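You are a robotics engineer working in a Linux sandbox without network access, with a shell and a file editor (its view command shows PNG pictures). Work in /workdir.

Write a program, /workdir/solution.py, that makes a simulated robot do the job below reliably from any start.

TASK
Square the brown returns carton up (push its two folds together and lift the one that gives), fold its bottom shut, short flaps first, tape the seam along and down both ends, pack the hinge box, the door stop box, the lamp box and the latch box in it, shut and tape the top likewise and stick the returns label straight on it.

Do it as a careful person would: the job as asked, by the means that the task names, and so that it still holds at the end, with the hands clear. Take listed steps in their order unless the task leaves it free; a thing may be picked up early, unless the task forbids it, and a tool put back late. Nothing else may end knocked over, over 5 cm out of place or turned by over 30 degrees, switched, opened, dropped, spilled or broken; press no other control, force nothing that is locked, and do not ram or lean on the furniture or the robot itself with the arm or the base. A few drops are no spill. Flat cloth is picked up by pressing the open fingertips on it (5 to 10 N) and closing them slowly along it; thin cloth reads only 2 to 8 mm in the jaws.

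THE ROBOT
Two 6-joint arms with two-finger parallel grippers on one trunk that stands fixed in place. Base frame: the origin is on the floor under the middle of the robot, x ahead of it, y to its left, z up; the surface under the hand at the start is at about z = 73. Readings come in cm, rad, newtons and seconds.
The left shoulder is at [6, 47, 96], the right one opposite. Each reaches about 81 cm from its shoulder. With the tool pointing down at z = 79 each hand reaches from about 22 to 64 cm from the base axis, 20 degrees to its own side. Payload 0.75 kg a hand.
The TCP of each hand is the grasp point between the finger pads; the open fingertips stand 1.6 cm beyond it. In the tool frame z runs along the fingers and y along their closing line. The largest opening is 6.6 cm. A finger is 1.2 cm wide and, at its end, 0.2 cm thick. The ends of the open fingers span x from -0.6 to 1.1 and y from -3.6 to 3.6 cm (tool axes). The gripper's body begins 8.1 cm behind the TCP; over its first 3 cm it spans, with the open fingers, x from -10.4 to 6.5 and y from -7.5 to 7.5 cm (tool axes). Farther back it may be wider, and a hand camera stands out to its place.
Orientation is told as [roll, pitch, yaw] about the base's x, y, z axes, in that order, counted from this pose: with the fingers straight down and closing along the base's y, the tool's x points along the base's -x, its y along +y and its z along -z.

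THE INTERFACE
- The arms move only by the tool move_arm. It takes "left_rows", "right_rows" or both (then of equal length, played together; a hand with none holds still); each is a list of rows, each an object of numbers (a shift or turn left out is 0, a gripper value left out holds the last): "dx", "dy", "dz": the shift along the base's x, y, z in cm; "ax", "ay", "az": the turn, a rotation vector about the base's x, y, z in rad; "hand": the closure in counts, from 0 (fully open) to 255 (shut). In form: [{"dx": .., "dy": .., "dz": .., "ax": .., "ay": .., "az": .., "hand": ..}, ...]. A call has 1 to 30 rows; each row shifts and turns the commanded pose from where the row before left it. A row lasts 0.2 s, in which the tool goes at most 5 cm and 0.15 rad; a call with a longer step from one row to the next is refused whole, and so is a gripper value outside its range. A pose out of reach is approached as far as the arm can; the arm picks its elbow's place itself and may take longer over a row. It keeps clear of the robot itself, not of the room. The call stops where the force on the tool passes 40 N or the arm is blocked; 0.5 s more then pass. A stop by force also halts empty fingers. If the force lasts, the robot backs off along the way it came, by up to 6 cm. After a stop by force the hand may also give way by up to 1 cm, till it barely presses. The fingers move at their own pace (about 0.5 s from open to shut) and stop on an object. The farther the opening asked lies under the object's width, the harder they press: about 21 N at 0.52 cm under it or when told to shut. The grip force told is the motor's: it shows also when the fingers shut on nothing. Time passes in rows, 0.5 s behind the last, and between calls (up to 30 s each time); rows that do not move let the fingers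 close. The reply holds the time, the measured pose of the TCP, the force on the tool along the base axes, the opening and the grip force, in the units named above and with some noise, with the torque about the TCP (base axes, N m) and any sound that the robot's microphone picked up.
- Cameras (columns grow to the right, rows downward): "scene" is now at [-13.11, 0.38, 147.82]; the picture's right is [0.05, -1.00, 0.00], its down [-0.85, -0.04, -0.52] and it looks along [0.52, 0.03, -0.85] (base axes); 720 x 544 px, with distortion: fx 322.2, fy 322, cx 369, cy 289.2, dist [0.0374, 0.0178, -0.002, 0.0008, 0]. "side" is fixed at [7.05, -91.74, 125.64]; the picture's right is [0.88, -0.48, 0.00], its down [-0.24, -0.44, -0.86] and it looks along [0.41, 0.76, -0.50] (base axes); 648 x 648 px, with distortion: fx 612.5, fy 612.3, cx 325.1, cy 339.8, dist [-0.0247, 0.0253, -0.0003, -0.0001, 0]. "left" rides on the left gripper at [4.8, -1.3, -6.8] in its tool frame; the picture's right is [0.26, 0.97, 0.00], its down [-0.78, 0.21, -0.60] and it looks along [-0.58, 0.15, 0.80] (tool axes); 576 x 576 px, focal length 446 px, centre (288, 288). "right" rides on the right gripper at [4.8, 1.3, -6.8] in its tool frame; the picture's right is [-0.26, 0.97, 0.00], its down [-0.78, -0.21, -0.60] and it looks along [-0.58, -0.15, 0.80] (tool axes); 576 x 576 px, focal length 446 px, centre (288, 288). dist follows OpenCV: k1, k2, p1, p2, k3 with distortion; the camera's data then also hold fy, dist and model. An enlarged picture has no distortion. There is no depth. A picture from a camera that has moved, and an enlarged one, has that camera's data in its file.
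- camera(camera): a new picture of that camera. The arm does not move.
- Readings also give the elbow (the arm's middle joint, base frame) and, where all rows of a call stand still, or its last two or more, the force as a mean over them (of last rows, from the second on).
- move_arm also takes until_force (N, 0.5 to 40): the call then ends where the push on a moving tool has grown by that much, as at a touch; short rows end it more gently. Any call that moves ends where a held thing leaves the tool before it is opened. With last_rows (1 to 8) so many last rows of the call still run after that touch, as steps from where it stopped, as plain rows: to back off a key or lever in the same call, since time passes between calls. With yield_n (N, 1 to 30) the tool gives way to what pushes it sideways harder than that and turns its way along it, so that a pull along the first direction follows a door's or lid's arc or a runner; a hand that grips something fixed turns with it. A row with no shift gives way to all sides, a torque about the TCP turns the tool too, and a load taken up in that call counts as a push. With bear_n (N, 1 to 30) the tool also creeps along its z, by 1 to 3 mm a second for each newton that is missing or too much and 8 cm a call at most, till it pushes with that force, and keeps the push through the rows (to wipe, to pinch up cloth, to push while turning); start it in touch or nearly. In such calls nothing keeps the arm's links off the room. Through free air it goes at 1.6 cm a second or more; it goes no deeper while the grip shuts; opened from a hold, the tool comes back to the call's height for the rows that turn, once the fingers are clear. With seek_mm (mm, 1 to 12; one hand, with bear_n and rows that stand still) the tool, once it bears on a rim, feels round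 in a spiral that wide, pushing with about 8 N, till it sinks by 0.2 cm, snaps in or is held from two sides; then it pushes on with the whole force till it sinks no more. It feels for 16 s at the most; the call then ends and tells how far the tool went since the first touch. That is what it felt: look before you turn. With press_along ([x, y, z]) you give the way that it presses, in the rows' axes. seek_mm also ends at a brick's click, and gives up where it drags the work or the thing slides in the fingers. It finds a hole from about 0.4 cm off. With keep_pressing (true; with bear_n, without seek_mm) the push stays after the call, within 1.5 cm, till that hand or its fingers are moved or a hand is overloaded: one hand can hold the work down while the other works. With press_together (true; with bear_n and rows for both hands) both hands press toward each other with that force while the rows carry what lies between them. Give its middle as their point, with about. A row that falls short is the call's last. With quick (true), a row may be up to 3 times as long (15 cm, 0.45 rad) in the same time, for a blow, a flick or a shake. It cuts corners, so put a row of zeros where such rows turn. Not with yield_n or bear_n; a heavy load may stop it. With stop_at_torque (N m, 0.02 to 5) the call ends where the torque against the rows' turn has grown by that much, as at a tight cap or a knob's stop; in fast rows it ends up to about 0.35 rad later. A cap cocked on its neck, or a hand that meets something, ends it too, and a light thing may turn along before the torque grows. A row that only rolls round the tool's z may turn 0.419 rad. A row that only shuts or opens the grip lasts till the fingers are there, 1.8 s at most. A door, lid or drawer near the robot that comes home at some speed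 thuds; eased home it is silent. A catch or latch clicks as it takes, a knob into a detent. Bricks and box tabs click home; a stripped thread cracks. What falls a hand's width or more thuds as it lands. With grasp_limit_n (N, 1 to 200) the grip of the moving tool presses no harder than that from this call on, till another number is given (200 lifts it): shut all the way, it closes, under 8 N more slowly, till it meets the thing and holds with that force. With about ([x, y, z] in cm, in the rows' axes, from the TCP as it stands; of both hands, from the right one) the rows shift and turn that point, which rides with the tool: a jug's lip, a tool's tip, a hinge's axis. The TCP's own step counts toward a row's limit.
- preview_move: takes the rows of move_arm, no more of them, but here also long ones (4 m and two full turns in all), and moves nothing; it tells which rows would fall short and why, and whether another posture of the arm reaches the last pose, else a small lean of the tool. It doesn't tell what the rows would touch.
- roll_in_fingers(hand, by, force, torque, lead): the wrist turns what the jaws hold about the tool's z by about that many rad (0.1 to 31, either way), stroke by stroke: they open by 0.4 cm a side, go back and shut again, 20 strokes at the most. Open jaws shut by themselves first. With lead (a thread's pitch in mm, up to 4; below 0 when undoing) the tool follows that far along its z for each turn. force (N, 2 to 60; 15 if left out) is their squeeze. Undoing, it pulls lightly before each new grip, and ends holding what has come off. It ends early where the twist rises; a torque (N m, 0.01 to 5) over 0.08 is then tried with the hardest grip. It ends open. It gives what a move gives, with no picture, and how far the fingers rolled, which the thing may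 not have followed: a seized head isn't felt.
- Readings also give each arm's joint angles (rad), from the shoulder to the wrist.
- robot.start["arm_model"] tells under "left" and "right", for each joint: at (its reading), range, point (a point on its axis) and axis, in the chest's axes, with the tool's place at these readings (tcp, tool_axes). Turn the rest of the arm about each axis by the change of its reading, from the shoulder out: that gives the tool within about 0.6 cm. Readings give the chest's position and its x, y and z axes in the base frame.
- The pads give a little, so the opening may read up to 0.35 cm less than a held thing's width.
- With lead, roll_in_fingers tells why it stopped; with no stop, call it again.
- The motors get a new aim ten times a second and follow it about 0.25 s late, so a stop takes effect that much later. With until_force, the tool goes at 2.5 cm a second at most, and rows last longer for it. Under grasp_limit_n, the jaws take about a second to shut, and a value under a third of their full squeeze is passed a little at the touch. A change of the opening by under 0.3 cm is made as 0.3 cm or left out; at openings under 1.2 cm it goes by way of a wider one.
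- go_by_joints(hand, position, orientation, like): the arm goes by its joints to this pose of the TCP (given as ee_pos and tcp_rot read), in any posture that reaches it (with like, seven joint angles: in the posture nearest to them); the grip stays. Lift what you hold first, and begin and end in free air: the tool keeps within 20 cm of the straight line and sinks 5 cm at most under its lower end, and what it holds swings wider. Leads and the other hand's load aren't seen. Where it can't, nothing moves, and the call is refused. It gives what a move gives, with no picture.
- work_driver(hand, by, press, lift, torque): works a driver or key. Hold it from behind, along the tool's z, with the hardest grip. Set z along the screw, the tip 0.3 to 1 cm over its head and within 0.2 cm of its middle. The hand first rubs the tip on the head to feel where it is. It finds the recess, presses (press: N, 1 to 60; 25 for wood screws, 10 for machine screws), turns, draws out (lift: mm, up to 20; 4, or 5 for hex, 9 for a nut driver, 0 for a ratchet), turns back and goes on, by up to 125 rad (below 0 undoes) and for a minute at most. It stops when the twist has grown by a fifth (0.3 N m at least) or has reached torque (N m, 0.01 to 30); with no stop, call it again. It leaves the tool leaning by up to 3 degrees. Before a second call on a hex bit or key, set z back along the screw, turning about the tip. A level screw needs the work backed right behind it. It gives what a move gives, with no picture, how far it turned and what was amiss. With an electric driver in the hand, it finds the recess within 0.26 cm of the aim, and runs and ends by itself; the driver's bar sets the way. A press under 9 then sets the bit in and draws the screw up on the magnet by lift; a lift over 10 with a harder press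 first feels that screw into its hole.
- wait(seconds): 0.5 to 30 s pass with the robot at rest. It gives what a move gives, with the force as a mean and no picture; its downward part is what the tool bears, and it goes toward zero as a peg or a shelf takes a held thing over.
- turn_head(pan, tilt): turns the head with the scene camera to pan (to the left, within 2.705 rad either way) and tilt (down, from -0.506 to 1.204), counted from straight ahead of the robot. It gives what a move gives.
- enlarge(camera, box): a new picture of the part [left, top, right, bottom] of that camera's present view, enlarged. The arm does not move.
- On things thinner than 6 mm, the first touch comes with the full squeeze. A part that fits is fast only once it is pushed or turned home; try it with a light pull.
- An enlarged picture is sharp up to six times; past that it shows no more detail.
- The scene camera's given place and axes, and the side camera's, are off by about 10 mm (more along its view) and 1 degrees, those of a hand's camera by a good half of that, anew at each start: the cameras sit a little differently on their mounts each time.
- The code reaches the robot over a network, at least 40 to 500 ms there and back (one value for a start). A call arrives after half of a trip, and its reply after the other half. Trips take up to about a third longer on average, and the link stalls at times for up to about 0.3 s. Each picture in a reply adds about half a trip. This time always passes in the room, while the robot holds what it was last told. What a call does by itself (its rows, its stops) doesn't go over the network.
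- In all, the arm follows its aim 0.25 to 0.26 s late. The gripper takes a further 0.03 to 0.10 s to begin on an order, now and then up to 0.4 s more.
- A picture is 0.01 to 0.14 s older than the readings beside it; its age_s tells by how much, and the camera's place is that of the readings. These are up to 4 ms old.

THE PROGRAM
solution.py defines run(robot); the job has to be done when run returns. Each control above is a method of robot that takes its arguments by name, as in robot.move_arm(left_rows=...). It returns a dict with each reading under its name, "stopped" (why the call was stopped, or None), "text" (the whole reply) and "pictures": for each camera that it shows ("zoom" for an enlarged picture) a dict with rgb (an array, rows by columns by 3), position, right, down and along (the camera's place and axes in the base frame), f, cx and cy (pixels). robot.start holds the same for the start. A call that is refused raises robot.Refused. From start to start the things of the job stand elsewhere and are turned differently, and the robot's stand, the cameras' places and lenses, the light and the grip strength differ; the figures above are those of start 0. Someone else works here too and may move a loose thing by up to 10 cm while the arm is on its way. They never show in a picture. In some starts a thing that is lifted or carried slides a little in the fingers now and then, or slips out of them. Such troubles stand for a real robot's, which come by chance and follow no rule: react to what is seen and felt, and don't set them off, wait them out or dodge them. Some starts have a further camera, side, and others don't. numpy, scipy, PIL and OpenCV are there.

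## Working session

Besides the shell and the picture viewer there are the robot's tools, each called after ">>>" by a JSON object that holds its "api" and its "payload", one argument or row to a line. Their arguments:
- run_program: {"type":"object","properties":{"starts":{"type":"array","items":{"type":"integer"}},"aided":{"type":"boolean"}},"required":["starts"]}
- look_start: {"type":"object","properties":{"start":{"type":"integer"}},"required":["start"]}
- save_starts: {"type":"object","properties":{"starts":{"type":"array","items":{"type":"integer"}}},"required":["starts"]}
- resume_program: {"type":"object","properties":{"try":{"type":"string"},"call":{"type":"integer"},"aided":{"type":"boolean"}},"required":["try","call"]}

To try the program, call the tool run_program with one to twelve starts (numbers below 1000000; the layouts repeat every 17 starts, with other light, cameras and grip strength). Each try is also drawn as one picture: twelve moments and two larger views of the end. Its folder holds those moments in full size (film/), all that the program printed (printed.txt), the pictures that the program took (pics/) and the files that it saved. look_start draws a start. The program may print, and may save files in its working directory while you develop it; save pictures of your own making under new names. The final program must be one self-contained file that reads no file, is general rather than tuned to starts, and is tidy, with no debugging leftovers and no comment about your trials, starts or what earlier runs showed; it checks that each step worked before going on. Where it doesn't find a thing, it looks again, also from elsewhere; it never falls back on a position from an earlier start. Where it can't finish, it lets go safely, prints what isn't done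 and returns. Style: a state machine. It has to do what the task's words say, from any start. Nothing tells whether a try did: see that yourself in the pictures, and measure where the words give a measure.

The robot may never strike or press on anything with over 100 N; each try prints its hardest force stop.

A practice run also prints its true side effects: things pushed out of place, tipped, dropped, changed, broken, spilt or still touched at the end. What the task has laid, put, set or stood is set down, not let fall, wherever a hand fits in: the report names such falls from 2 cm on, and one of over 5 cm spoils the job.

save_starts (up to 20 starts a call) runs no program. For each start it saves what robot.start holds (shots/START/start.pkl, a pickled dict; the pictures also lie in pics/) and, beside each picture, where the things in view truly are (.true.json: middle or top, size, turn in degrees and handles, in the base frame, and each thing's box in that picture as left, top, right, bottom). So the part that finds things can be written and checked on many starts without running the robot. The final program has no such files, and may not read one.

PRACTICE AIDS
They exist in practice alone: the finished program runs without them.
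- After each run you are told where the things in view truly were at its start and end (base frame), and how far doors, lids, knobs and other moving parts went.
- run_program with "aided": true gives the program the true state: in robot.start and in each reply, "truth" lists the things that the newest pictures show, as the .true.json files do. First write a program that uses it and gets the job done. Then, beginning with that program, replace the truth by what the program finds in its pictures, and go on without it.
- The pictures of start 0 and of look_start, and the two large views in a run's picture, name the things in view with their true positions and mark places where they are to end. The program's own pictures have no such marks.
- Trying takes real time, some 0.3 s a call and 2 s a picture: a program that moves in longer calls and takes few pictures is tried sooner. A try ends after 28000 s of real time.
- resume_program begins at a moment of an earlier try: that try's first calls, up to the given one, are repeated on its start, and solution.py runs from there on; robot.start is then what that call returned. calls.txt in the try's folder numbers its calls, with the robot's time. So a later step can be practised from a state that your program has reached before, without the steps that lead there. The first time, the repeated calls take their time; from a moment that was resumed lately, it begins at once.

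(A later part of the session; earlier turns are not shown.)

```bash
cd /workdir && cat src/g_main.py src/z_dev.py
```

```text
MOST_VISITS, MOST_TROUBLES = 16, 24
LEFT_TO_DO = ("squaring the carton up and shutting and taping its bottom", "turning it over", "packing the boxes",
              "shutting and taping its top", "sticking the label on")


class Job(Opening, Shutting, Taping, Turning, Packing, Labelling):
    """The state machine: each state does one step, checks it and names the next state."""

    def survey(self):
        for hand in HANDS:
            self.arms.travel(hand, PARK[hand], UNSEEN)
        self.eyes.calibrate()
        return self.take_in

    def take_in(self):
        self.carton = self.eyes.find_flat_carton()
        self.find_things()
        self.board = board_block(self.gun)
        return self.drag_flat

    def find_things(self):
        self.find_gun()
        for name in BOXES:
            if name not in self.packed:
                self.find_box(name)
        self.tray = self.eyes.tray(self.tray or tray_under(self.boxes.values()))
        if not self.label_off:
            self.label = self.eyes.label(self.label, self.carton)

    def withdraw(self, hand):
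        """Draws a hand a little way back from whatever it touches."""
        arms, pose = self.arms, self.arms.pose(hand)
        arms.take_stock(hand)
        if 0.05 < arms.opening(hand) < 1 and not len(arms.load[hand]):
            arms.grip(hand, 3)
        space = Space(hand, arms.carried(hand), FURNITURE + self.others() + self.carton.blocks())
        away = unit(level(pose.p - self.carton.pose.p))
        starts = pose.back(4), pose.shifted(4 * Z), pose.shifted(3 * away), pose.shifted(-3 * away)
        ways = [[start, raised(hand, start, 8, arms.posture(hand))] for start in starts]

        def cramped(way):
            postures = follow(hand, arms.posture(hand), way)
            if postures is None or joint_room(postures).min() < -0.03:
                return np.inf
            return np.maximum(1 - space.gaps(postures)[1], 0).sum((1, 2)).mean()

        way = min(ways, key=cramped)
        if np.isfinite(cramped(way)) and space.room(arms.posture(hand)) < 3:
            arms.move(**{hand: way}, step=1, until_force=25)

    def clear_hands(self):
        """Puts down what the hands hold and takes them away."""
        arms = self.arms
        if self.gun is None and arms.opening(RIGHT) > 1:
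            self.park(LEFT)
            self.put_gun_back()
        for hand in HANDS:
            if len(arms.load[hand]) and self.stage == PACKING and arms.opening(hand) > 2:
                self.put_box_back(hand)
            arms.carry(hand)
        self.park()

    def recover(self):
        """Frees the hands, and goes on from how things are seen to stand."""
        if self.board is None:
            return self.take_in if self.eyes.calibrated else self.survey
        self.withdraw(RIGHT)
        self.withdraw(LEFT)
        if self.label_off and len(self.arms.load[LEFT]):
            return self.lay_label
        self.clear_hands()
        rolls = (0,) if self.stage >= TOP else (0, 90, -90, 180)
        self.carton = self.eyes.carton_anyhow(self.carton, rolls, self.stage in (BOTTOM, TOP))
        if self.stage == PACKING and self.box_taken and abs(self.carton.roll) < 45:
            self.look_inside()
            self.park(RIGHT)
        self.find_things()
        return self.next_step()

    def next_step(self):
        carton = self.carton
        lying = abs(abs(carton.roll) - 90) < 45
        if self.stage == LABELLING:
            return self.press_label if self.label_off else self.peel_label
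        if self.stage == PACKING and abs(carton.roll) > 135:
            self.carton, self.stage = carton.turned_over(), TURNING
        elif self.stage == TURNING and lying:
            self.carton, self.stage = carton.turned_over(), PACKING
        elif self.stage == BOTTOM and not -45 < carton.roll < 135:
            self.carton = carton.turned_over()
        if self.stage == TURNING:
            return self.lay_on_side
        if lying:
            return self.set_upright if carton.corner > 55 else self.push_out if carton.corner > 10 else self.drag_flat
        if self.stage == PACKING:
            return self.pack
        if self.taped:
            return self.check_tape if self.gun_is_back() else self.fetch_gun
        if min(carton.near, carton.far) > 35:
            return self.hold_long_flaps
        return self.hold_far_flap if carton.far > 35 else self.fold_short_flaps

    def step(self, state):
        try:
            return state()
        except Trouble as trouble:
            print(f"{state.__name__}: {trouble}")
            self.troubles += 1
            return self.recover

    def give_up(self):
        print("Not done:", "; ".join(LEFT_TO_DO[self.stage:]) + ".")
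        try:
            if self.board is not None:
                self.withdraw(RIGHT)
                self.withdraw(LEFT)
                self.clear_hands()
        except Trouble as trouble:
            print(f"The hands are not clear: {trouble}")


def run(robot):
    job, visits = Job(robot), Counter()
    state = job.survey
    while state:
        visits[state.__name__, job.stage] += 1
        if job.troubles > MOST_TROUBLES or max(visits.values()) > MOST_VISITS:
            return job.give_up()
        state = job.step(state)


# ================================================================ dev only
import pickle, builtins, traceback, warnings, os, time
warnings.filterwarnings('ignore')
np.set_printoptions(precision=1,suppress=True,linewidth=220)
_log=open('log.txt','w')
def print(*a,**k):
    _log.write(' '.join(map(str,a))+'\n'); _log.flush()
class Spy:
    "counts calls, keeps the newest truth, stores pictures' truth"
    def __init__(s,robot):
        s.robot=robot; s.Refused=robot.Refused; s.start=robot.start; s.T={}; s.last={}; s.n=0; s.t=robot.start.get('t',0); s.note(robot.start); s.state=''; s.reply=robot.start
    def note(s,r):
        s.t=r.get('t',s.t)
        if 'left_ee_pos' in r: s.reply=r
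        if r.get('truth') is not None and r.get('pictures'):
            s.last={t['name'].replace('brown returns carton','C'):t for t in r['truth']}; s.T.update(s.last)
    def __getattr__(s,name):
        if name.startswith('__'): raise AttributeError(name)
        def f(**k):
            try: r=getattr(s.robot,name)(**k)
            except s.Refused as e: print('   ! refused',name,str(e)[:150]); raise
            s.n+=1; s.note(r)
            if name in('camera','enlarge'):
                with open('shots.pkl','ab') as o: pickle.dump(dict(n=s.n,state=s.state,call=name,args=k,truth=r.get('truth'),reply={a:b for a,b in s.reply.items() if a.startswith(('left_','right_'))}),o)
                return r
            ex=[l for l in r['text'].split('\n') if l and not l.startswith(('t:','left_','right_','chest','head ','head:','left joints','right joints','stops so far','hardest press'))]
            if ex: print(f'   ! {s.n} {s.t}',str(ex)[:200])
            if FILM and s.state in FILM and name=='move_arm':
                j=s.job; j.arms.reply=r; snap(s,j.carton.lid.p,FILM[s.state],CAM); c,up=true_carton(s.last,j.carton); a=j.arms; print(' ~',s.n,cs_(c).split('|')[0].replace('roll ','r'),'L',c.lid.local(a.pose(LEFT).at((0,-a.opening(LEFT)/2,1.6))),'R',c.lid.local(a.pose(RIGHT).at((0,0,1.6))),'bias',a.bias[LEFT]@c.lid.R)
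            if TRACE and s.state in TRACE and name!='wait':
                a=s.job.arms; a.reply=r
                for h in HANDS:
                    if (BOTH or h+'_rows' in k) and name=='move_arm': st(a,h)
            return r
        return f
BOTH=False; RENAME={}; FILM={}; CAM='side'; TRACE=(); STOP=None; RESUME=None; HOOK={}
def st(a,h,tag=''):
    print(f'  {tag} n={a.robot.n} t={a.robot.t} {h[0]} p{a.pose(h).p} err{a.error(h)} P{a.goal[h].force} F{a.force(h)} w{a.opening(h)}')
def _proj(c,P):
    P=np.asarray(P,float)-c['position']; return np.array([c['f']*(P@c['right'])/(P@c['along'])+c['cx'],c['f']*(P@c['down'])/(P@c['along'])+c['cy']])
def snap(robot,P,rad=20,cam='side'):
    if not hasattr(Spy,'cams'): Spy.cams={}
    if cam not in Spy.cams:
        try: Spy.cams[cam]=robot.camera(camera=cam)['pictures'][cam]
        except robot.Refused: Spy.cams[cam]=None
    if Spy.cams[cam] is None: return snap(robot,P,rad,'scene')
    c=Spy.cams[cam]; uv=_proj(c,P); s=c['f']*rad/np.linalg.norm(np.array(P)-c['position']); H,W=c['rgb'].shape[:2]
    return robot.enlarge(camera=cam,box=[int(max(0,uv[0]-1.32*s)),int(max(0,uv[1]-s)),int(min(W,uv[0]+1.32*s)),int(min(H,uv[1]+s))])
def cs_(c): return f'({c.x:.1f},{c.y:.1f}) yaw {c.yaw:.0f} roll {c.roll:.0f} th {c.corner:.1f} N{c.near:.0f} F{c.far:.0f} L{c.left:.0f} R{c.right:.0f} | '+' '.join(f'{x:.0f}' for x in c[9:])
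def true_carton(T,guess):
    "the model fitted to the true parts; gives the carton and its height above resting"
    best=None; W=('front','back','left','right')
    for flip,spun in itertools.product((0,1),(0,1)):
        w=list(W)
        if flip: w[:2]=w[1::-1]
        if spun: w=[w[1],w[0],w[3],w[2]]
        ends=('top','bottom') if flip else('bottom','top')
        names=['C' if x=='front' else f'C {x} wall' for x in w]+[f'C {x} {e} flap' for e in ends for x in w]
        v=np.array(guess,float)
        for k,f in(('C left wall',0),('C right wall',0),('C back wall',1)):
            if k in T: v[4]=180-T[k]['now'] if f!=flip else T[k]['now']
        for i,k in enumerate(names[4:]):
            if k in T: v[5+i]=T[k]['now']
        idx=[i for i,k in enumerate(names) if k in T]
        if len(idx)<3: return guess,0
        P=np.array([T[names[i]]['centre'] for i in idx])
        def f(x): return np.r_[(carton_panels(np.r_[x[:4],v[4:]])[0][idx]+x[4]*Z-P).ravel(),1e-3*(x[2:4]-v[2:4])]
        r=least_squares(f,np.r_[v[:4],0]); cost=r.cost+1e-3*(abs(wrap(r.x[2]-guess.yaw))+abs(wrap(r.x[3]-guess.roll)))
        if best is None or cost<best[0]: best=cost,Carton(*r.x[:2],wrap(r.x[2]),wrap(r.x[3]),*v[4:]),r.x[4]
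    return best[1:]
def true_gun(t,G0):
    c,h=np.array(t['centre']),np.array(t['handles'][0])
    def f(x):
        G=exp(x)@G0; u=G[:,0]
        return np.r_[(G@[9.35,1.8,0]-(c-h))/.06,(np.degrees(np.arccos(np.clip(G[2,2],-1,1)))-t['tilt'])/.4,(u[1]*cos(t['yaw'])-u[0]*sin(t['yaw']))/.01,x/.15]
    return Pose(h,exp(least_squares(f,np.zeros(3)).x)@G0)
class TrueEyes(Cameras): pass
_Eyes=Eyes
def _f(x,n=1): return '('+' '.join(f'{v:.{n}f}' for v in x)+')'
class Eyes(_Eyes):
    @property
    def robot(s): return s.arms.robot
    def calibrate(s):
        _Eyes.calibrate(s); print('    calibrated',*[np.degrees(s.arms.offset[h]) for h in HANDS],[_f(t,2) for t in s.tints.values()])
    def fit_carton(s,*a,**k):
        r=_Eyes.fit_carton(s,*a,**k); s.q=getattr(s,'q',[])+[r[1].quality]; return r
    def _carton(s,f,guess,*a,**k):
        s.q=[]; c=None; n=s.robot.n+1
        with open('looks.pkl','ab') as o: pickle.dump((n,f.__name__,tuple(guess),k,s.card),o)
        try: c=f(s,guess,*a,**k); return c
        finally:
            e=''
            if s.robot.last:
                t,up=true_carton(s.robot.last,c or guess); d=np.array(c or guess)-t; d[7:9]*=min(t.near,t.far)<35
                if (abs(d[:9])>[.5,.5,1.5,5,2.5,7,7,12,12]).any() or abs(up)>.6: e=f'ERR {_f(d[:9])} up {up:.1f}'
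            print(f'    carton n={n}',cs_(c).split('|')[0] if c else None,f'q{max(s.q+[-1]):.2f}',e)
    def carton(s,guess,**k): return s._carton(_Eyes.carton,guess,**k)
    def carton_anyhow(s,guess,*a): return s._carton(_Eyes.carton_anyhow,guess,*a)
    def examine(s,solid,guess,*a,**k):
        p,T=_Eyes.examine(s,solid,guess,*a,**k); c=solid.parts[0].colour; e=''
        name={'orange':'blue tape gun','white':'returns label','grey':'spares tray',**{v:k for k,v in BOX_COLOURS.items()}}.get(c); t=s.robot.last.get(name)
        if t and 'centre' in t:
            if c=='orange': G=true_gun(t,p.R); e='err roller '+_f(G.local(p.at(ROLLER))-ROLLER)+_f(np.degrees(log(G.R.T@p.R)))
            else: e='err '+_f([*(p.p-t['centre'])[:2],wrap(azimuth(p.R[:,0])-t['yaw'],90)])
        if c=='orange' and 1<s.arms.opening(RIGHT)<3: h=p.inverse()@s.arms.pose(RIGHT); e+=' held '+_f(h.p)+_f(np.degrees(log(GUN_HELD.R@h.R.T)))
        print(f'    see n={s.robot.n} {k.get("camera","")} {name or c} {_f(p.p)} {azimuth(p.R[:,0]):.0f} moved {norm(p.p-guess.p):.1f} q{T.quality:.2f} a{T.area[0]:.0f}/{T.whole:.0f}',e); return p,T
    def tape_shows(s,*a):
        r=_Eyes.tape_shows(s,*a); print('    tape',_f(r*100,0)); return r
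    def contents(s,c):
        r=_Eyes.contents(s,c); print(f'    inside n={s.robot.n}',r); return r
_label_error=Job.label_error
def _le(s):
    e=_label_error(s); print('    label off',e and (_f(e.p[:2]),round(float(azimuth(e.R[:,0])),1))); return e
Job.label_error=_le
def run(robot):
    robot=Spy(robot)
    if RESUME:
        name,robot.n,robot.T,data=pickle.loads(RESUME); job=Job.__new__(Job); job.__dict__=_thaw(data); name=RENAME.get(name,name); job.arms.robot=robot; robot.reply=job.arms.reply; [job.__dict__.setdefault(k,v) for k,v in Job(robot).__dict__.items()]; job.arms.__dict__.setdefault('shift',{h:np.zeros(3) for h in HANDS}); SHOULDER.update({h:SHOULDER_AS_TOLD[h]+job.arms.shift[h] for h in HANDS})
    else: name='survey'; job=Job(robot)
    robot.job=job; state=getattr(job,name); counts={}
    try:
        while state:
            name=robot.state=state.__name__; counts[name]=counts.get(name,0)+1
            job.eyes.overviews={}; job.arms.robot=None; job.arms.reply={k:v for k,v in job.arms.reply.items() if k not in('pictures','truth','arm_model')}
            with open('states.pkl','ab') as o: pickle.dump((name,robot.n,pickle.dumps((name,robot.n,robot.T,_freeze(job.__dict__)))),o)
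            job.arms.robot=robot
            print(f'== {name} n={robot.n} t={robot.t}')
            if STOP and STOP(name,job) or counts[name]>LOOPS or job.troubles>TROUBLES: break
            if name in HOOK: HOOK[name](job)
            state=job.step(state) if RECOVER else state()
    except Exception:
        print('FAILED',''.join(traceback.format_exc().splitlines(True)[-9:])); snap(robot,(40,-15,85),34)
        for h in HANDS: st(job.arms,h)
LOOPS=5; RECOVER=False; TROUBLES=8
import io
class _P(pickle.Pickler):
    def persistent_id(s,o):
        return o.__name__ if isinstance(o,type) and globals().get(o.__name__) is o and o.__module__==Pose.__module__ else None
class _U(pickle.Unpickler):
    def persistent_load(s,n): return globals()[n]
def _freeze(o):
    b=io.BytesIO(); _P(b).dump(o); return b.getvalue()
def _thaw(b): return _U(io.BytesIO(b)).load()
```

```bash
cd /workdir && sed -n 1,380p src/e_job.py
```

```text
# ---------------------------------------------------------------- the job

FLAT = dict(roll=90, corner=2)
PINCH_X = 45.0
BOTTOM, TURNING, PACKING, TOP, LABELLING = range(5)


class Work:
    """What all steps share: the arms, the eyes, and what is known of the things."""

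    def __init__(self, robot):
        self.arms = Arms(robot)
        self.eyes = Eyes(self.arms)
        self.carton = self.gun = self.gun_home = self.board = self.tray = self.label = None
        self.label_grasp = self.box_taken = None
        self.held = GUN_HELD.inverse()
        self.boxes, self.packed = {}, []
        self.stage, self.troubles = BOTTOM, 0
        self.squeeze, self.overbend, self.spread, self.lean = 20, 129, 15, 3.5
        self.gun_in_place, self.taped, self.label_off = True, False, False

    @property
    def home(self):
        """Where the carton is worked on: clear of the tape gun, and out of the boxes' way or in both hands' reach."""
        y, yaw = (-28, -57) if self.stage == PACKING else (-22, -55)
        return Carton(38.5, max(y, self.gun_home.at(ROLL)[1] + 20.5), yaw)

    def others(self, *without):
        """The blocks of everything on the bench but the carton."""
        blocks = [box for name, box in self.boxes.items() if name not in without]
        blocks += [standing(self.tray, TRAY)] + [self.board] * ("board" not in without)
        blocks += feeder_blocks(self.label)[:1 if "label" in without else 2]
        return blocks + ([] if self.gun is None or "gun" in without else gun_blocks(self.gun))

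    def travel(self, hand, poses, *without, gently=False):
        self.arms.travel(hand, poses, self.others(*without) + self.carton.blocks(), gently)

    def park(self, *hands):
        for hand in hands or HANDS:
            if norm(self.arms.pose(hand).p - PARK[hand].p) > 3:
                self.travel(hand, PARK[hand])

    def look(self, **doubts):
        if self.taped or self.stage in (TURNING, LABELLING):
            doubts.update(flaps=0, corner=1)
        self.carton = self.eyes.carton(self.carton, **doubts)
        return self.carton

    def find_gun(self):
        """The gun's home is where it was first seen, or where someone else has put it since."""
        self.gun = self.eyes.gun(self.gun, self.carton)
        if self.gun_home is None or self.gun_in_place and norm(self.gun.p - self.gun_home.p) > 3.5:
            self.gun_home = self.gun

    def find_box(self, name):
        self.boxes[name] = self.eyes.box(name, self.boxes.get(name), self.tray, self.carton, self.gun)
        return self.boxes[name]

    def is_skewed(self, below=85.5):
        return self.stage == BOTTOM and self.carton.corner < below

    def unmoved(self):
        """Makes sure that nobody has moved the carton while the arms were on their way."""
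        before = self.carton
        if not self.look(place=5, yaw=10).lies_at(before, 1.0, 5):
            raise Trouble("the carton has been moved")

    def best(self, what, options, room, cost=lambda option: 0, enough=2.0):
        """The option that leaves the most room, up to enough, for the least cost."""
        worth, choice, gap = -np.inf, None, -np.inf
        for option in sorted(options, key=cost):
            if enough - cost(option) <= worth:
                break
            left = room(option)
            if min(left, enough) - cost(option) > worth:
                worth, choice, gap = min(left, enough) - cost(option), option, left
        if gap < -0.8:
            raise Trouble(f"there is no room to {what}")
        return choice

    def shove(self, goal):
        """Pushes the standing carton toward a place, with the fingertips on one of its walls."""
        arms, now, others = self.arms, self.carton, self.others()

        def fingers(way, side, along, hand, skew, tilt):
            walls = [c.wall(side) for c in way]
            poses = [tip(w.at((along, 1.5, 0.6)), tool(azimuth(-w.R[:, 2]) + skew, tilt)) for w in walls]
            return [poses[0].shifted(3 * walls[0].R[:, 2])] + poses

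        def room(option):
            poses, hand = fingers(*option), option[3]
            return min(arms.room(hand, poses, others, 0), arms.room(hand, poses[:1], now.blocks(), 0),
                       gap_between(outline(option[0][-1].blocks()), others))

        def cost(option):
            end = option[0][-1]
            return 0.5 * np.hypot(end.x - goal.x, end.y - goal.y) + 0.17 * abs(end.yaw - goal.yaw) + abs(option[4]) / 90

        pushes = [(now.pushed(side, along, distance), side, along) for side in range(4)
                  for along in np.linspace(-0.4, 0.4, 9) * SPAN[side] for distance in (2, 4, 6, 8, 10, 12)]
        option = self.best("push the carton", [(*push, *how) for push in pushes for how in
                                               itertools.product(HANDS[::-1], (0, 40, -40), (35, 55))], room, cost, 1.5)
        poses, hand = fingers(*option), option[3]
        arms.grip(hand, 0)
        self.travel(hand, poses)
        self.unmoved()
        arms.glide(**{hand: poses[1:]}, step=1)
        arms.glide(**{hand: poses[-1].back(4)})
        self.carton = option[0][-1]
        self.park(hand)


class Opening(Work):
    """From the flat carton to a square tube that stands with its bottom flaps up."""

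    def fold_poses(self, carton):
        """The left fingertips as a stop at the left fold, and the right ones beside the right fold."""
        middle = level(carton.pose.p, BENCH) - 2 * carton.m
        return (tip(middle - 21.4 * carton.e, tool(carton.yaw + 10, 28, 90)),
                tip(middle + 22.1 * carton.e + 0.2 * Z, tool(carton.yaw + 180, 9, 180)))

    def opening_room(self, carton):
        stop, pusher = self.fold_poses(carton)
        others = self.others("board")
        return min(self.arms.room(LEFT, [stop.shifted(2 * carton.e), stop], others, 0),
                   self.arms.room(RIGHT, [pusher], others), gap_between(outline(carton.blocks()), others))

    def drag_poses(self, carton):
        """Fingertips on the flat carton: the left ones near its left corner, the right ones beyond its middle."""
        middle = level(carton.pose.p, BENCH + 1.0)
        return {LEFT: tip(middle - 16 * carton.e - 9 * carton.m, tool(carton.yaw + 25, 12)),
                RIGHT: tip(middle + 3 * carton.e, tool(carton.yaw + 120, 4))}

    def drag_flat(self):
        """Draws the flat carton to where both hands get at its folds; it takes two hands to turn it."""
        arms, now = self.arms, self.look(place=5, yaw=10)
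        start, others = self.drag_poses(now), self.others()

        def room(place):
            left = [start[LEFT], self.drag_poses(place)[LEFT]]
            return min(self.opening_room(place), np.inf if place.yaw == now.yaw else arms.room(LEFT, left, others, 0))

        places = [now.but(x=x, y=y, yaw=yaw) for x in np.arange(PINCH_X, 35, -2) for y in np.arange(-36, -2, 1.5)
                  for yaw in (now.yaw, -90)[:1 + (abs(now.yaw + 90) > 4)]]
        goal = self.best("open the carton", places, room,
                         lambda c: 0.07 * (PINCH_X - c.x) + 0.02 * abs(c.yaw + 90) + 0.02 * abs(c.y - now.y), 1.8)
        if room(now) > min(room(goal), 1.6) - 0.5 or now.lies_at(goal, 0.7, 3):
            return self.open_up
        end = self.drag_poses(goal)
        if goal.yaw == now.yaw:
            del start[LEFT]
        for hand in start:
            arms.grip(hand, 0)
            self.travel(hand, [start[hand].shifted(5 * Z), start[hand], end[hand]])
        self.unmoved()
        arms.reach(**{hand: pose.shifted(0.8 * Z) for hand, pose in start.items()})
        height = {hand: arms.press(hand, pose, -8 * Z).p[2] for hand, pose in start.items()}
        arms.glide(**{h: Push(Pose(level(end[h].p, height[h]), end[h].R), -9 * Z)
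                      for h in start}, step=1, twist=0.04)
        arms.glide(**{hand: arms.pose(hand).shifted(6 * Z) for hand in start})
        self.carton = goal
        self.park()
        return self.drag_flat

    def open_up(self):
        """Pushes the two folds together and lifts the right one, which gives."""
        arms, carton = self.arms, self.carton
        stop, pusher = self.fold_poses(carton)
        e = carton.e
        arms.grip(LEFT, 0)
        arms.grip(RIGHT, JAW)
        self.travel(LEFT, [stop.shifted(9 * Z), stop, stop.shifted(2 * e)])
        self.travel(RIGHT, [pusher.shifted(9 * Z), pusher, pusher.shifted(-13 * e + 16 * Z)])
        self.unmoved()
        arms.reach(left=stop.shifted(0.8 * Z), right=pusher.shifted(0.8 * Z))
        stop = arms.press(LEFT, stop, -4 * Z)
        pusher = arms.press(RIGHT, pusher, -4 * Z).shifted(0.3 * Z)
        arms.glide(right=pusher.shifted(0.5 * Z))
        arms.reach(right=pusher, tolerance=0.1)
        arms.glide(left=Push(stop, -5 * Z + 4 * e), right=pusher.shifted(-2 * e), step=0.5)
        squeeze, self.squeeze = -self.squeeze * e, min(self.squeeze + 3, 26)
        pusher = arms.press(RIGHT, pusher.shifted(-2 * e), squeeze, within=4)
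        swing = [pusher.shifted(WIDE * ((cos(a) - 1) * e + sin(a) * Z)) for a in range(80)]
        arms.glide(right=[Push(swing[a], squeeze) for a in (3, 6, 10, 14)], step=0.3)
        arms.glide(right=[Push(swing[a], squeeze * max(0, 1 - (a - 14) / 24)) for a in range(20, 45, 6)], step=1)
        if arms.error(RIGHT) @ e > -2:
            arms.glide(right=swing[50:75:6], step=1)
            arms.glide(right=[swing[a].shifted((74 - a) / 22 * e) for a in range(66, 10, -8)], step=1.5)
        else:
            arms.glide(right=[Push(swing[a], -5 * e) for a in (26, 14, 2)] + [swing[2].shifted(2 * e)], step=1)
        arms.glide(left=stop.shifted(-0.5 * e + 10 * Z), right=swing[18].shifted(3 * e + 9 * Z))
        self.carton = carton.but(corner=15)
        self.park()
        if self.look(place=2, yaw=5, corner=12).corner < 10:
            raise Trouble("the carton has not opened")
        return self.push_out

    def raised_edge(self, carton):
        """The point on the free edge of the far flap that lies abreast of the carton's middle."""
        flap = carton.flap(FAR)
        return flap.at((flap.local(carton.pose.p)[0], FLAP / 2, 0))

    def push_out(self):
        """Pushes the half-open carton away from the platform, so that the hand fits in between."""
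        now = self.carton
        goal = now.but(x=PINCH_X + 0.5, y=now.y + (PINCH_X - now.x) * now.m[1])
        if now.x > PINCH_X - 1.1:
            return self.stand_up
        start, end = (tip(self.raised_edge(c) + 1.5 * c.e - 1.1 * c.m - 1.5 * Z, tool(c.yaw + 90, 0))
                      for c in (now, goal))
        start = start.shifted(-1.2 * now.m)
        self.arms.grip(RIGHT, JAW)
        self.travel(RIGHT, [start.shifted(6 * Z), start, end])
        self.arms.reach(right=[start, end], step=1, twist=0.04)
        self.arms.glide(right=[end.shifted(-now.m), end.shifted(-now.m + 7 * Z)])
        self.carton = goal
        self.park(RIGHT)
        self.look(place=3, yaw=8, corner=5)
        return self.push_out

    def flap_pinch(self, carton, along, tilt, side=FAR):
        """The right hand holding a long flap of the standing carton from above."""
        return Pose(carton.flap(side).at((along, 2.9, 0)), tool(carton.yaw + 90, tilt, -90))

    def stand_up_way(self, stood, skew):
        """The right hand's way under the far flap, up with the carton and down to where it stands."""
        carton = self.carton
        edge, m = self.raised_edge(carton), carton.m
        R, skewed = tool(carton.yaw + 90, 40, -90), turn(Y, skew)
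        under = [tip(edge + ahead * m + up * Z, R @ skewed, -np.sign(R[2, 1])) for ahead, up in
                 ((-1.2, 6), (-1.2, -1.1), (1.8, -3.3), (2.5, 1.6))]
        hanging = Pose(level(carton.pose.p, 103) - 1.3 * m, tool(carton.yaw + 90, 5, -90) @ skewed)
        rise = [(under[-1].toward(hanging, f), sin(75 * f) / sin(75)) for f in np.linspace(0.2, 1, 5)]
        rise = [Pose(level(pose.p, under[-1].p[2] + share * (103 - under[-1].p[2])), pose.R) for pose, share in rise]
        down = self.flap_pinch(stood, carton.wall(FAR).local(edge)[0], -10)
        return under, rise, [Pose(down.p, down.R @ skewed)]

    def stand_up(self):
        """Pinches the far flap, lifts the carton by it and stands it on its top flaps."""
        arms, stood = self.arms, self.home.but(corner=26, far=-12)
        skew = self.best("take the far flap", (0, 15, 28), lambda s: 6 * arms.leeway(RIGHT, sum(self.stand_up_way(stood, s), [])),
                         lambda s: s / 80)
        under, rise, (down,) = self.stand_up_way(stood, skew)
        arms.grip(RIGHT, JAW)
        self.travel(RIGHT, under + rise + [down])
        self.unmoved()
        arms.glide(right=under[1:3], step=1.5)
        arms.glide(right=under[3], step=1)
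        if not 0.05 < arms.grip(RIGHT, 0) < 1.5:
            raise Trouble("the far flap is not in the fingers")
        arms.glide(right=rise, step=1.5, twist=0.06)
        arms.glide(right=[down.shifted(3.5 * Z), down], step=1, twist=0.05)
        self.carton = stood
        if abs(self.look(place=3, yaw=10, corner=12, roll=12).roll) > 30:
            raise Trouble("the carton does not stand")
        arms.grip(RIGHT, 2.5)
        arms.reach(right=self.flap_pinch(self.look(place=2, yaw=5, corner=6, roll=8, flaps=10), 2, -3), step=1)
        return self.pinch_far_flap

    def wall_push(self, carton, how, gap=0.0):
        """The shut left fingers on the left wall."""
        wall, (skew, tilt, roll) = carton.wall(LEFT_END), how
        R = tool(carton.yaw + (carton.corner - 100) / 2 + skew, tilt, roll)
        return Push(tip(wall.at((-3, 2.8, 0.5 + gap)), R), -3 * wall.R[:, 2] * (gap <= 0))

    def take_far_flap(self):
        arms, carton = self.arms, self.carton
        pinch = self.flap_pinch(carton, 2, 3)
        arms.grip(RIGHT, 4)
        self.travel(RIGHT, [raised(RIGHT, pinch, 5), pinch, self.flap_pinch(carton.at_place_of(self.home), 2, 0)])
        self.unmoved()
        arms.reach(right=pinch)
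        return self.pinch_far_flap

    def pinch_far_flap(self):
        if self.arms.grip(RIGHT, 0) < 0.05:
            raise Trouble("the far flap is not in the fingers")
        return self.square_up

    def push_left_wall(self, along):
        """Pushes the left wall past square, further each time, while the right hand holds the far flap."""
        arms, now, others = self.arms, self.carton, self.others()
        way = [now.but(corner=a) for a in np.linspace(now.corner, self.overbend, 9)]
        after = now.but(corner=np.clip(self.overbend - 45, now.corner, 90))

        def poses(how):
            return ([self.wall_push(now, how, 5).pose] + [self.wall_push(c, how).pose for c in way]
                    + [self.wall_push(after, how, gap).pose for gap in (1, 5)])

        how = self.best("push the left wall", list(itertools.product((0, -12, 12, -25), (60, 50, 70), (90, -90))),
                        lambda h: arms.room(LEFT, poses(h), others, 0), lambda h: abs(h[0]) / 40 + abs(h[1] - 60) / 50, 1.2)
        arms.grip(LEFT, 0)
        self.travel(LEFT, poses(how))
        arms.glide(left=self.wall_push(now, how, 1).pose)
        arms.glide([self.wall_push(c, how) for c in way], [self.flap_pinch(c, along, -2) for c in way], step=1.2)
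        arms.glide(poses(how)[-2:], self.flap_pinch(after, along, -2), step=1.2)
        self.carton = after

    def square_up(self):
        """Draws the carton to its place by the far flap, squares it and lets go to see how it stays."""
        arms = self.arms
        along = self.carton.wall(FAR).local(arms.pose(RIGHT).p)[0]
        self.carton = self.carton.but(roll=0, far=-5).at_place_of(self.home)
        arms.glide(right=self.flap_pinch(self.carton, along, -2), step=1, twist=0.05)
        skewed = self.is_skewed()
        if skewed:
            self.push_left_wall(along)
        arms.grip(RIGHT, 3)
        arms.wait(2.5)
        carton = self.look(place=3, yaw=8, corner=18 if skewed else 4, flaps=8)
        self.overbend += skewed * np.clip(0.85 * (91 - carton.corner), 0, 15)
        if self.is_skewed() or not carton.lies_at(self.home, 1.5, 4):
            arms.reach(right=self.flap_pinch(carton, 2, -3), step=1)
            return self.pinch_far_flap
        arms.rise(RIGHT, 6)
        self.park()
        return self.pack if self.stage == PACKING else self.fold_short_flaps


class Shutting(Work):
    """Folds the flaps at the upper end; the left hand ends up holding them down."""

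    def spread_flap(self):
        """Bends a long flap outward that leans in, where it bars the way of the boxes and of the short flaps."""
        arms, carton = self.arms, self.carton
        angle, self.spread = -self.spread, min(self.spread + 5, 30)
        side, bent = (NEAR, carton.but(near=angle)) if carton.near > carton.far else (FAR, carton.but(far=angle))
        pinch, out = self.flap_pinch(carton, 0, 0, side), self.flap_pinch(bent, 0, -0.8 * angle if side == NEAR else 0.4 * angle, side)
        arms.grip(RIGHT, 4)
        self.travel(RIGHT, [raised(RIGHT, pinch, 5), pinch, out])
        self.unmoved()
        arms.reach(right=pinch)
        if arms.grip(RIGHT, 0) < 0.05:
            raise Trouble("the long flap is not in the fingers")
        arms.glide(right=[Push(pinch, -8 * Z), Push(out, -8 * Z)], step=0.4, rest=4)
        arms.grip(RIGHT, 4)
        arms.rise(RIGHT, 6)
        self.carton = bent.toward(carton, 0.4)
        self.park(RIGHT)
        return self.pack if self.stage == PACKING else self.fold_short_flaps

    def edge_press(self, hand, angle):
        """A hand's fingers with their lower edges on the free edge of its short flap."""
        flap = self.carton.but(**{hand: angle}).flap(LEFT_END if hand == LEFT else RIGHT_END)
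        R = tool(self.carton.yaw, 56) if hand == LEFT else tool(self.carton.yaw + 180, 50)
        return placing((1.16, 0, 0.1), flap.at((0, FLAP / 2, 0)), R)

    def fold_short_flaps(self):
        """Presses each short flap over by its edge, as a push on its face would only slide the carton away."""
        arms, carton = self.arms, self.look(place=5, yaw=10, corner=5, flaps=25)
        if not carton.lies_at(self.home, 2.8, 8) or self.is_skewed(83):
            self.park()
            return self.take_far_flap
        creased = min(carton.left, carton.right) > 30
        if max(carton.near, carton.far) > (8 if creased else self.lean):
            return self.spread_flap
        if creased:
            return self.hold_left_flap
        hand, now = (RIGHT, carton.right) if carton.right <= 30 else (LEFT, carton.left)
        start = self.edge_press(hand, now)
        way = [a for a in np.linspace(now, 92, 12)[1:] if a < 60 or reaches(hand, self.edge_press(hand, a))]
        arms.grip(hand, JAW)
        self.travel(hand, [start.shifted(4 * Z), start, self.edge_press(hand, way[-1])])
        self.unmoved()
        arms.reach(**{hand: start.shifted(0.8 * Z)})
        lower = arms.press(hand, start, -7 * Z).p - start.p
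        if arms.move(**{hand: [Push(self.edge_press(hand, a).shifted(lower), -(7 + a / 50) * Z) for a in way]},
                     step=0.7, until_force=25):
            self.lean -= 2
            raise Trouble(f"the {hand} flap does not give")
        arms.glide(**{hand: [self.edge_press(hand, a).shifted(up * Z) for a, up in ((60, 1.5), (40, 2), (25, 5))]})
        self.carton = carton.but(**{hand: 50})
        return self.fold_short_flaps

    def left_finger(self, s, t, z):
        """The open left hand with its near fingertip at t across the lid and its far one at s along it.

        It points askew to the carton, which keeps the wrist from being straight.
```

```bash
cd /workdir && sed -n 381,700p src/e_job.py
```

```text
        """
        skew = np.clip(-39 - self.carton.yaw, 0, 32)
        return tip(self.carton.lid.at((s + JAW * sin(skew), t, z)), tool(self.carton.yaw + skew, 58), -1)

    def cage(self, angle, t=-10.2, down=0.0, inward=0.0):
        """One left finger on the left flap, and the other one outside the near wall."""
        carton = self.carton.but(left=angle)
        s, _, z = carton.lid.local(carton.flap(LEFT_END).at((0, 0.4, 0.6)))
        pose = tip(carton.lid.at((s, t, z)), tool(carton.yaw, 52), -1)
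        return Push(pose, inward * carton.m - down * Z, pose.at((0, 2, 1.6)))

    def hold_left_flap(self):
        arms, carton = self.arms, self.carton
        first = self.cage(carton.left - 10).pose
        arms.grip(LEFT, JAW)
        self.travel(LEFT, [first.back(7), first, self.cage(95).pose])
        self.unmoved()
        arms.reach(left=first.back(5))
        arms.reach(left=first)
        arms.track(LEFT, [self.cage(carton.left + f * (95 - carton.left), down=2 + 3 * f) for f in (0.3, 0.65, 1)], 0.3)
        self.carton = carton.but(left=95)
        if self.look(place=2, yaw=5, corner=3, flaps=15).left < 83:
            raise Trouble("the left flap is not held down")
        return self.crease_right_flap

    def crease_right_flap(self):
        """Pinches the right flap toward its wall, so that it springs back no further than level."""
        arms, carton = self.arms, self.carton
        above, low, astride = (tip(carton.lid.at((s, 0, z)), tool(carton.yaw + 180, 5, 90))
                               for s, z in ((10.5, 9), (10.5, -2.85), (11.5, -2.85)))
        arms.grip(RIGHT, JAW)
        self.travel(RIGHT, [raised(RIGHT, above, 0), low])
        arms.reach(right=above.shifted(-3 * Z))
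        arms.glide(right=[Push(low, -4 * Z), Push(astride, -2 * Z)], step=1.5)
        for opening in (1.7, 1.1, JAW):
            arms.grip(RIGHT, opening)
        arms.glide(right=astride.shifted(9 * Z), step=3)
        self.carton = carton.but(right=88)
        return self.fold_far_flap

    def right_finger(self, s, t, z, lean=-11):
        """The shut right fingers at a point of the lid; they lean to reach beyond the far flap, or to clear the near one."""
        return tip(self.carton.lid.at((s, t, z)), turn(self.carton.e, lean) @ tool(self.carton.yaw + 180, 17))

    def fold_far_flap(self):
        """The right hand pushes the far flap shut while the left one keeps the carton from sliding."""
        arms, carton = self.arms, self.carton
        behind = max(carton.lid.local(carton.flap(FAR).at((0, FLAP / 2, 0)))[1], 8.7) + 2.4
        s = next((s for s in (-4.5, -3, -1.5) if reaches(RIGHT, self.right_finger(s, behind + 1.5, 6.3, 16))), 0)
        arms.grip(RIGHT, 0)
        self.travel(RIGHT, [self.right_finger(s, behind + 1.5, 6.3, 16), self.right_finger(s, 2.4, 0.2)])
        carton = self.look(place=2, yaw=5, corner=3, flaps=12)
        if carton.right < 82:
            return self.crease_right_flap
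        m = carton.m
        arms.bias[LEFT] *= 0.5
        arms.reach(self.cage(97, -9.1, 3), self.right_finger(s, behind, 5.5, 14), step=1)
        way = ((9, 5.5, 1, 0), (7, 5.3, 3, 1), (5, 4.8, 4, 3), (2.8, 3.3, 3, 6), (2.4, 1.5, 1, 7))
        arms.glide([self.cage(97, -9.1, 3, inward) for _, _, inward, _ in way],
                   [Push(self.right_finger(s, t, z, 2 * t - 10), -inward * m - down * Z) for t, z, inward, down in way], step=1)
        arms.glide(self.cage(97, -9.1, 2), Push(self.right_finger(s, 2.4, 0.2), -12 * Z), step=1)
        arms.glide(left=[self.cage(92, -10.2), self.cage(60).pose, self.left_finger(-9, -10.4, 6)])
        self.carton = carton.but(far=88, left=88)
        if self.look(place=3, yaw=8, corner=3, flaps=15).far < 75:
            raise Trouble("the far flap has not folded")
        return self.fold_near_flap

    def hold_far_flap(self):
        """Presses the half-open far flap shut again, and brings the left hand before the near one."""
        arms = self.arms
        if not self.look(place=5, yaw=10).lies_at(self.home, 3.5, 9):
            self.shove(self.carton.at_place_of(self.home))
            return self.hold_far_flap
        above, down = self.right_finger(-2, 3.5, 8), self.right_finger(-2, 2.4, 0.2)
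        arms.grip(RIGHT, 0)
        self.travel(RIGHT, [above, down])
        self.unmoved()
        arms.glide(right=Push(down, -12 * Z), step=0.8)
        self.carton = self.carton.but(far=88, left=88, right=88)
        arms.grip(LEFT, JAW)
        self.travel(LEFT, [self.left_finger(-9, -10.8, 12), self.left_finger(-9, -10.8, 6)])
        return self.fold_near_flap

    def fold_near_flap(self):
        """The left hand pushes the near flap shut, and ends with a finger on each long flap."""
        arms, m = self.arms, self.carton.m
        s = min(self.carton.lid.local(arms.pose(RIGHT).p)[0] - 5, -6.5)
        way = ((-8, 5.5, 2, 0), (-6.5, 5.2, 4, 1), (-5, 4.5, 4, 3), (-3.8, 3.4, 2, 5), (-3.3, 2.0, 0, 7))
        arms.reach(left=self.left_finger(s, -10, 5.8))
        arms.track(LEFT, [Push(self.left_finger(s, t, z), inward * m - down * Z) for t, z, inward, down in way], tries=1)
        arms.bias[LEFT] *= 0.5
        arms.glide(left=Push(self.left_finger(s, -3.3, 0.6), -15 * Z), step=1)
        arms.rise(RIGHT, 10)
        self.carton = self.carton.but(near=88, far=88)
        self.park(RIGHT)
        return self.check_long_flaps

    def check_long_flaps(self):
        carton = self.look(place=2, yaw=6, corner=3, flaps=15)
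        if min(carton.near, carton.far) < 82:
            raise Trouble("the long flaps are not shut")
        if self.can_tape() and abs(carton.lid.local(self.arms.pose(LEFT).at(1.6 * Z))[1]) < 1.9:
            return self.fetch_gun
        self.arms.rise(LEFT, 9)
        self.carton = carton.but(near=55, far=55)
        return self.hold_long_flaps

    def hold_long_flaps(self):
        """Presses the half-open long flaps shut with the left hand, once the carton stands where it can be taped."""
        arms, carton = self.arms, self.look(place=5, yaw=10, corner=3, flaps=20)
        if not self.can_tape():
            self.park()
            self.shove(carton.at_place_of(self.home))
            return self.hold_long_flaps
        above, down = (self.left_finger(-9.5, -3.3, z) for z in (8, 0.6))
        arms.grip(LEFT, JAW)
        self.travel(LEFT, [above, down])
        self.unmoved()
        arms.reach(left=above.toward(down, 0.35))
        arms.glide(left=Push(down, -15 * Z), step=0.8)
        arms.settle(LEFT, tolerance=0.6, free=Z)
        self.carton = carton.but(near=88, far=88)
        return self.check_long_flaps


GUN_GRASP = Pose(np.array([4.8, 0, -0.4]), tool(0, 35, 180))
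GUN_HELD = Pose(np.array([4.7, 0, -0.4]), tool(0, 48, 180))
GUN_LAID = Pose(np.array([4.7, 0, -0.2]), tool(0, 42, 180))
TAPE_END, TAPE_DROP = LONG / 2 + CARD + ROLLER_RADIUS, 5.8
TAPE_TOP = CARD / 2 + ROLLER_RADIUS
TAPE_WAY = ((TAPE_END + 4, -2, 70), (TAPE_END, -TAPE_DROP, 70), (TAPE_END, 2, 70), (3, 2, 76), (-12, 2, 100),
            (-13, 2, 150), (-TAPE_END, -TAPE_DROP, 150))
TAPE_AWAY = ((-TAPE_END - 1.5, -TAPE_DROP, 150), (-TAPE_END - 1.5, 3, 146), (-8, 10, 110), (4, 12, 85))


class Taping(Work):
    """Tapes the seam with the gun in the right hand, from the right end to the left one."""

    def fetch_gun(self):
        arms = self.arms
        self.find_gun()
        grasp = self.gun @ GUN_GRASP
        arms.grip(RIGHT, JAW)
        self.travel(RIGHT, [grasp.back(9), grasp, grasp.shifted(24 * Z)])
        if norm(self.eyes.gun(self.gun, self.carton).p - self.gun.p) > 1:
            raise Trouble("the tape gun has been moved")
        arms.reach(right=grasp.back(3))
        arms.reach(right=grasp)
        if not 1.2 < arms.grip(RIGHT, 0) < 2.6:
            raise Trouble("the tape gun's handle is not in the fingers")
        self.gun_in_place = False
        self.hold_gun(GUN_HELD.inverse())
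        arms.glide(right=grasp.shifted(10 * Z), step=0.6)
        arms.glide(right=grasp.shifted(24 * Z), step=1.5)
        return self.return_gun if self.taped else self.tape_right_end

    def hold_gun(self, held):
        self.gun, self.held = None, held
        self.arms.carry(RIGHT, np.c_[held.at(GUN_BALLS[:, :3]), GUN_BALLS[:, 3]], held.at(GUN_MIDDLE), GUN_WEIGHT)

    def check_gun(self, droop=2.5):
        """Sees how the gun sits in the fingers."""
        if self.arms.opening(RIGHT) < 1.0:
            raise Trouble("the tape gun has slipped out")
        hand = self.arms.pose(RIGHT)
        self.hold_gun(hand.inverse() @ self.eyes.held_gun(hand @ self.held, droop))

    def can_tape(self):
        """Whether the gun reaches both ends of the carton where it stands, and the left hand its flaps."""
        ways = {RIGHT: [self.roller(*stop).pose for stop in TAPE_WAY + TAPE_AWAY], LEFT: [self.left_finger(-9.5, -3.3, 0.6)]}
        return (self.carton.lies_at(self.home, 4.5, 14) and reaches(LEFT, self.steadying(-10, 7, 40, 75, 0))
                and all(self.arms.leeway(hand, way) > 0.15 for hand, way in ways.items()))

    def roller(self, s, z, lean, along=0.0, down=0.0):
        """The roller over a point of the seam, pushing; lean is the gun's slope, 90 with its head straight down."""
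        lid = self.carton.lid
        head = -cos(lean) * lid.R[:, 0] - sin(lean) * Z
        gun = placing(ROLLER, lid.at((s, 0, z)), np.stack([head, np.cross(-lid.R[:, 1], head), -lid.R[:, 1]], 1))
        return Push(gun @ self.held.inverse(), along * lid.R[:, 0] - down * Z, gun.at(ROLLER))

    def draw_tape(self, first, again, trouble):
        """Takes the roller along a way, and back and forth deeper each time till tape is heard being drawn.

        The ways are made for a depth, which takes up the play of the gun in the fingers; gives the depth that served.
        """
        for depth in np.arange(0, 3.1, 0.6):
            self.arms.heard()
            self.arms.glide(right=(again if depth else first)(depth), step=0.6)
            if "rip" in self.arms.heard():
                return depth
        raise Trouble(f"the tape has not caught on the {trouble}")

    def roll_along(self, *stops):
        """Presses the roller on the seam at the first stop and rolls through the others, steering back at each."""
        arms, (s, lean) = self.arms, stops[0]
        push = self.roller(s, TAPE_TOP, lean, 0, 5)
        top = TAPE_TOP + arms.press(RIGHT, *push).p[2] - push.pose.p[2]
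        for leg in zip(stops, stops[1:]):
            def way(depth):
                return [self.roller(s, top - depth / 3, lean, -1, 5) for s, lean in leg]

            arms.steer(RIGHT, self.carton.m)
            top -= self.draw_tape(lambda depth: way(depth)[1:], way, "top") / 3
            self.check_gun()
        return top

    def rub_wall(self, end, lean, depth, heights):
        """Rubs tape on an end wall through the heights, from the last of which it goes back; gives the depth."""
        def way(more):
            return [self.roller(end * (TAPE_END - depth - more), z, lean, -2.5 * end) for z in heights]

        return depth + self.draw_tape(way, way, "wall")

    def tape_right_end(self):
        """Starts the tape low on the right wall and draws it up, over the edge and along the first part of the seam."""
        arms = self.arms
        self.travel(RIGHT, [self.roller(*stop).pose for stop in TAPE_WAY], gently=True)
        before = self.look(place=1, yaw=3, corner=1, flaps=2)
        for gap, droop in ((3, 8), (1.5, 2.5)):
            self.check_gun(droop)
            arms.reach(right=self.roller(TAPE_END + gap, -3.5, 70))
        depth = self.rub_wall(1, 70, 0.6, (-3.5, -TAPE_DROP))
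        depth = self.rub_wall(1, 70, depth + 0.3, (-TAPE_DROP, -3, 0))
        arms.glide(right=[self.roller(TAPE_END - min(depth, 1.5), TAPE_TOP + 1.2, 70), self.roller(11, TAPE_TOP + 1.2, 72)], step=0.6)
        if not self.look(place=2, yaw=4, corner=1, flaps=2).lies_at(before, 4, 10):
            raise Trouble("the tape gun has pushed the carton away")
        self.check_gun()
        arms.reach(right=self.roller(10.8, TAPE_TOP + 1.2, 72), step=0.8)
        self.roll_along((10.8, 72), (7, 74), (3, 76))
        self.look(place=2, yaw=4, corner=1, flaps=2)
        return self.tape_left_end

    def steadying(self, s, t, skew, tilt, roll):
        return tip(self.carton.lid.at((s, t, 0.3)), tool(self.carton.yaw - skew, tilt, roll))

    def steady(self, other):
        """Moves the left fingertips onto the far flap, clear of the other arm, and presses the carton down."""
        arms, carton = self.arms, self.carton
        spots = itertools.product((-6, -8, -10), (5.8, 7), (50, 35, 65), (55, 65, 45, 75), (-90, 0, 90))
        blocks = self.others()

        def room(how):
            pose = self.steadying(*how)
            return min(arms.room(LEFT, [pose.shifted(4 * Z), pose], blocks, 0, other),
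                       arms.room(LEFT, [pose.shifted(Z)], carton.blocks(), 0) + 1)

        spot = self.steadying(*self.best("steady the carton", [how for how in spots if reaches(LEFT, self.steadying(*how))],
                                         room, lambda how: (how[1] - 5.8) / 4 + abs(how[3] - 55) / 60, 1.4))
        arms.rise(LEFT, 5)
        arms.grip(LEFT, 0)
        self.travel(LEFT, [spot.shifted(4 * Z), spot])
        arms.reach(left=spot.shifted(Z))
        arms.press(LEFT, spot, -16 * Z)

    def tape_left_end(self):
        """Draws the tape along the rest of the seam, round the left edge and down the left wall."""
        arms = self.arms
        self.steady(arms.swept(RIGHT, [self.roller(*stop).pose for stop in TAPE_WAY[4:] + TAPE_AWAY]))
        self.look(place=2, yaw=4, corner=1, flaps=2)
        self.check_gun()
        top = self.roll_along((3, 76), (-2, 84), (-7, 92), (-11.8, 100))
        arms.glide(right=[self.roller(-12, top + 1, 105), self.roller(-12.5, top + 1.2, 150)], twist=0.07)
        self.check_gun()
        arms.reach(right=[self.roller(-TAPE_END - 1, z, 150) for z in (top, -0.8)], step=1)
        depth = self.rub_wall(-1, 150, 0.5, (-0.5, -2.5))
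        self.rub_wall(-1, 150, depth + 0.5, (-1.5, -TAPE_DROP))
        self.carton, self.taped = self.carton.but(near=89, far=89), True
        arms.glide(right=[self.roller(*stop) for stop in TAPE_AWAY], step=1.5)
        return self.let_go

    def let_go(self):
        self.arms.rise(LEFT, 6)
        self.park(LEFT)
        return self.return_gun

    def put_gun_back(self):
        arms = self.arms
        laid = self.gun_home @ GUN_LAID
        self.travel(RIGHT, [laid.shifted(14 * Z), laid], gently=True)
        self.check_gun(6)
        off = level(self.gun_home.at(ROLL) - (laid @ self.held).at(ROLL))
        laid = laid.shifted(off)
        arms.reach(right=laid.shifted(4 * Z), step=1.5)
        arms.glide(right=Push(laid, -GUN_WEIGHT * Z), step=0.5)
        arms.carry(RIGHT)
        arms.grip(RIGHT, JAW)
        self.gun = self.gun_home
        arms.glide(right=[laid.back(3), laid.back(9).shifted(5 * Z)])
        self.park(RIGHT)

    def gun_is_back(self):
        self.find_gun()
        off = self.gun_home.inverse() @ self.gun
        self.gun_in_place = norm(off.at(GUN_MIDDLE) - GUN_MIDDLE) < 3.5 and abs(azimuth(off.R[:, 0])) < 18
        return self.gun_in_place

    def return_gun(self):
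        self.put_gun_back()
        return self.check_tape if self.gun_is_back() else self.fetch_gun

    def check_tape(self):
        """Looks along the seam and at the left wall from the head, and at the right wall with the right hand."""
        arms, carton = self.arms, self.look(place=3, yaw=8)
        viewpoint = tip(carton.lid.at((LONG / 2 + 9, 0, 4)), tool(carton.yaw + 180, 25))
        self.travel(RIGHT, viewpoint)
        right_end = self.eyes.taped_end(carton)
        self.park(RIGHT)
        self.taped = False
        if not (right_end and self.eyes.taped_seam(carton)):
            raise Trouble("the tape has a gap")
        self.stage += 1
        return self.peel_label if self.stage == LABELLING else self.lay_on_side
```

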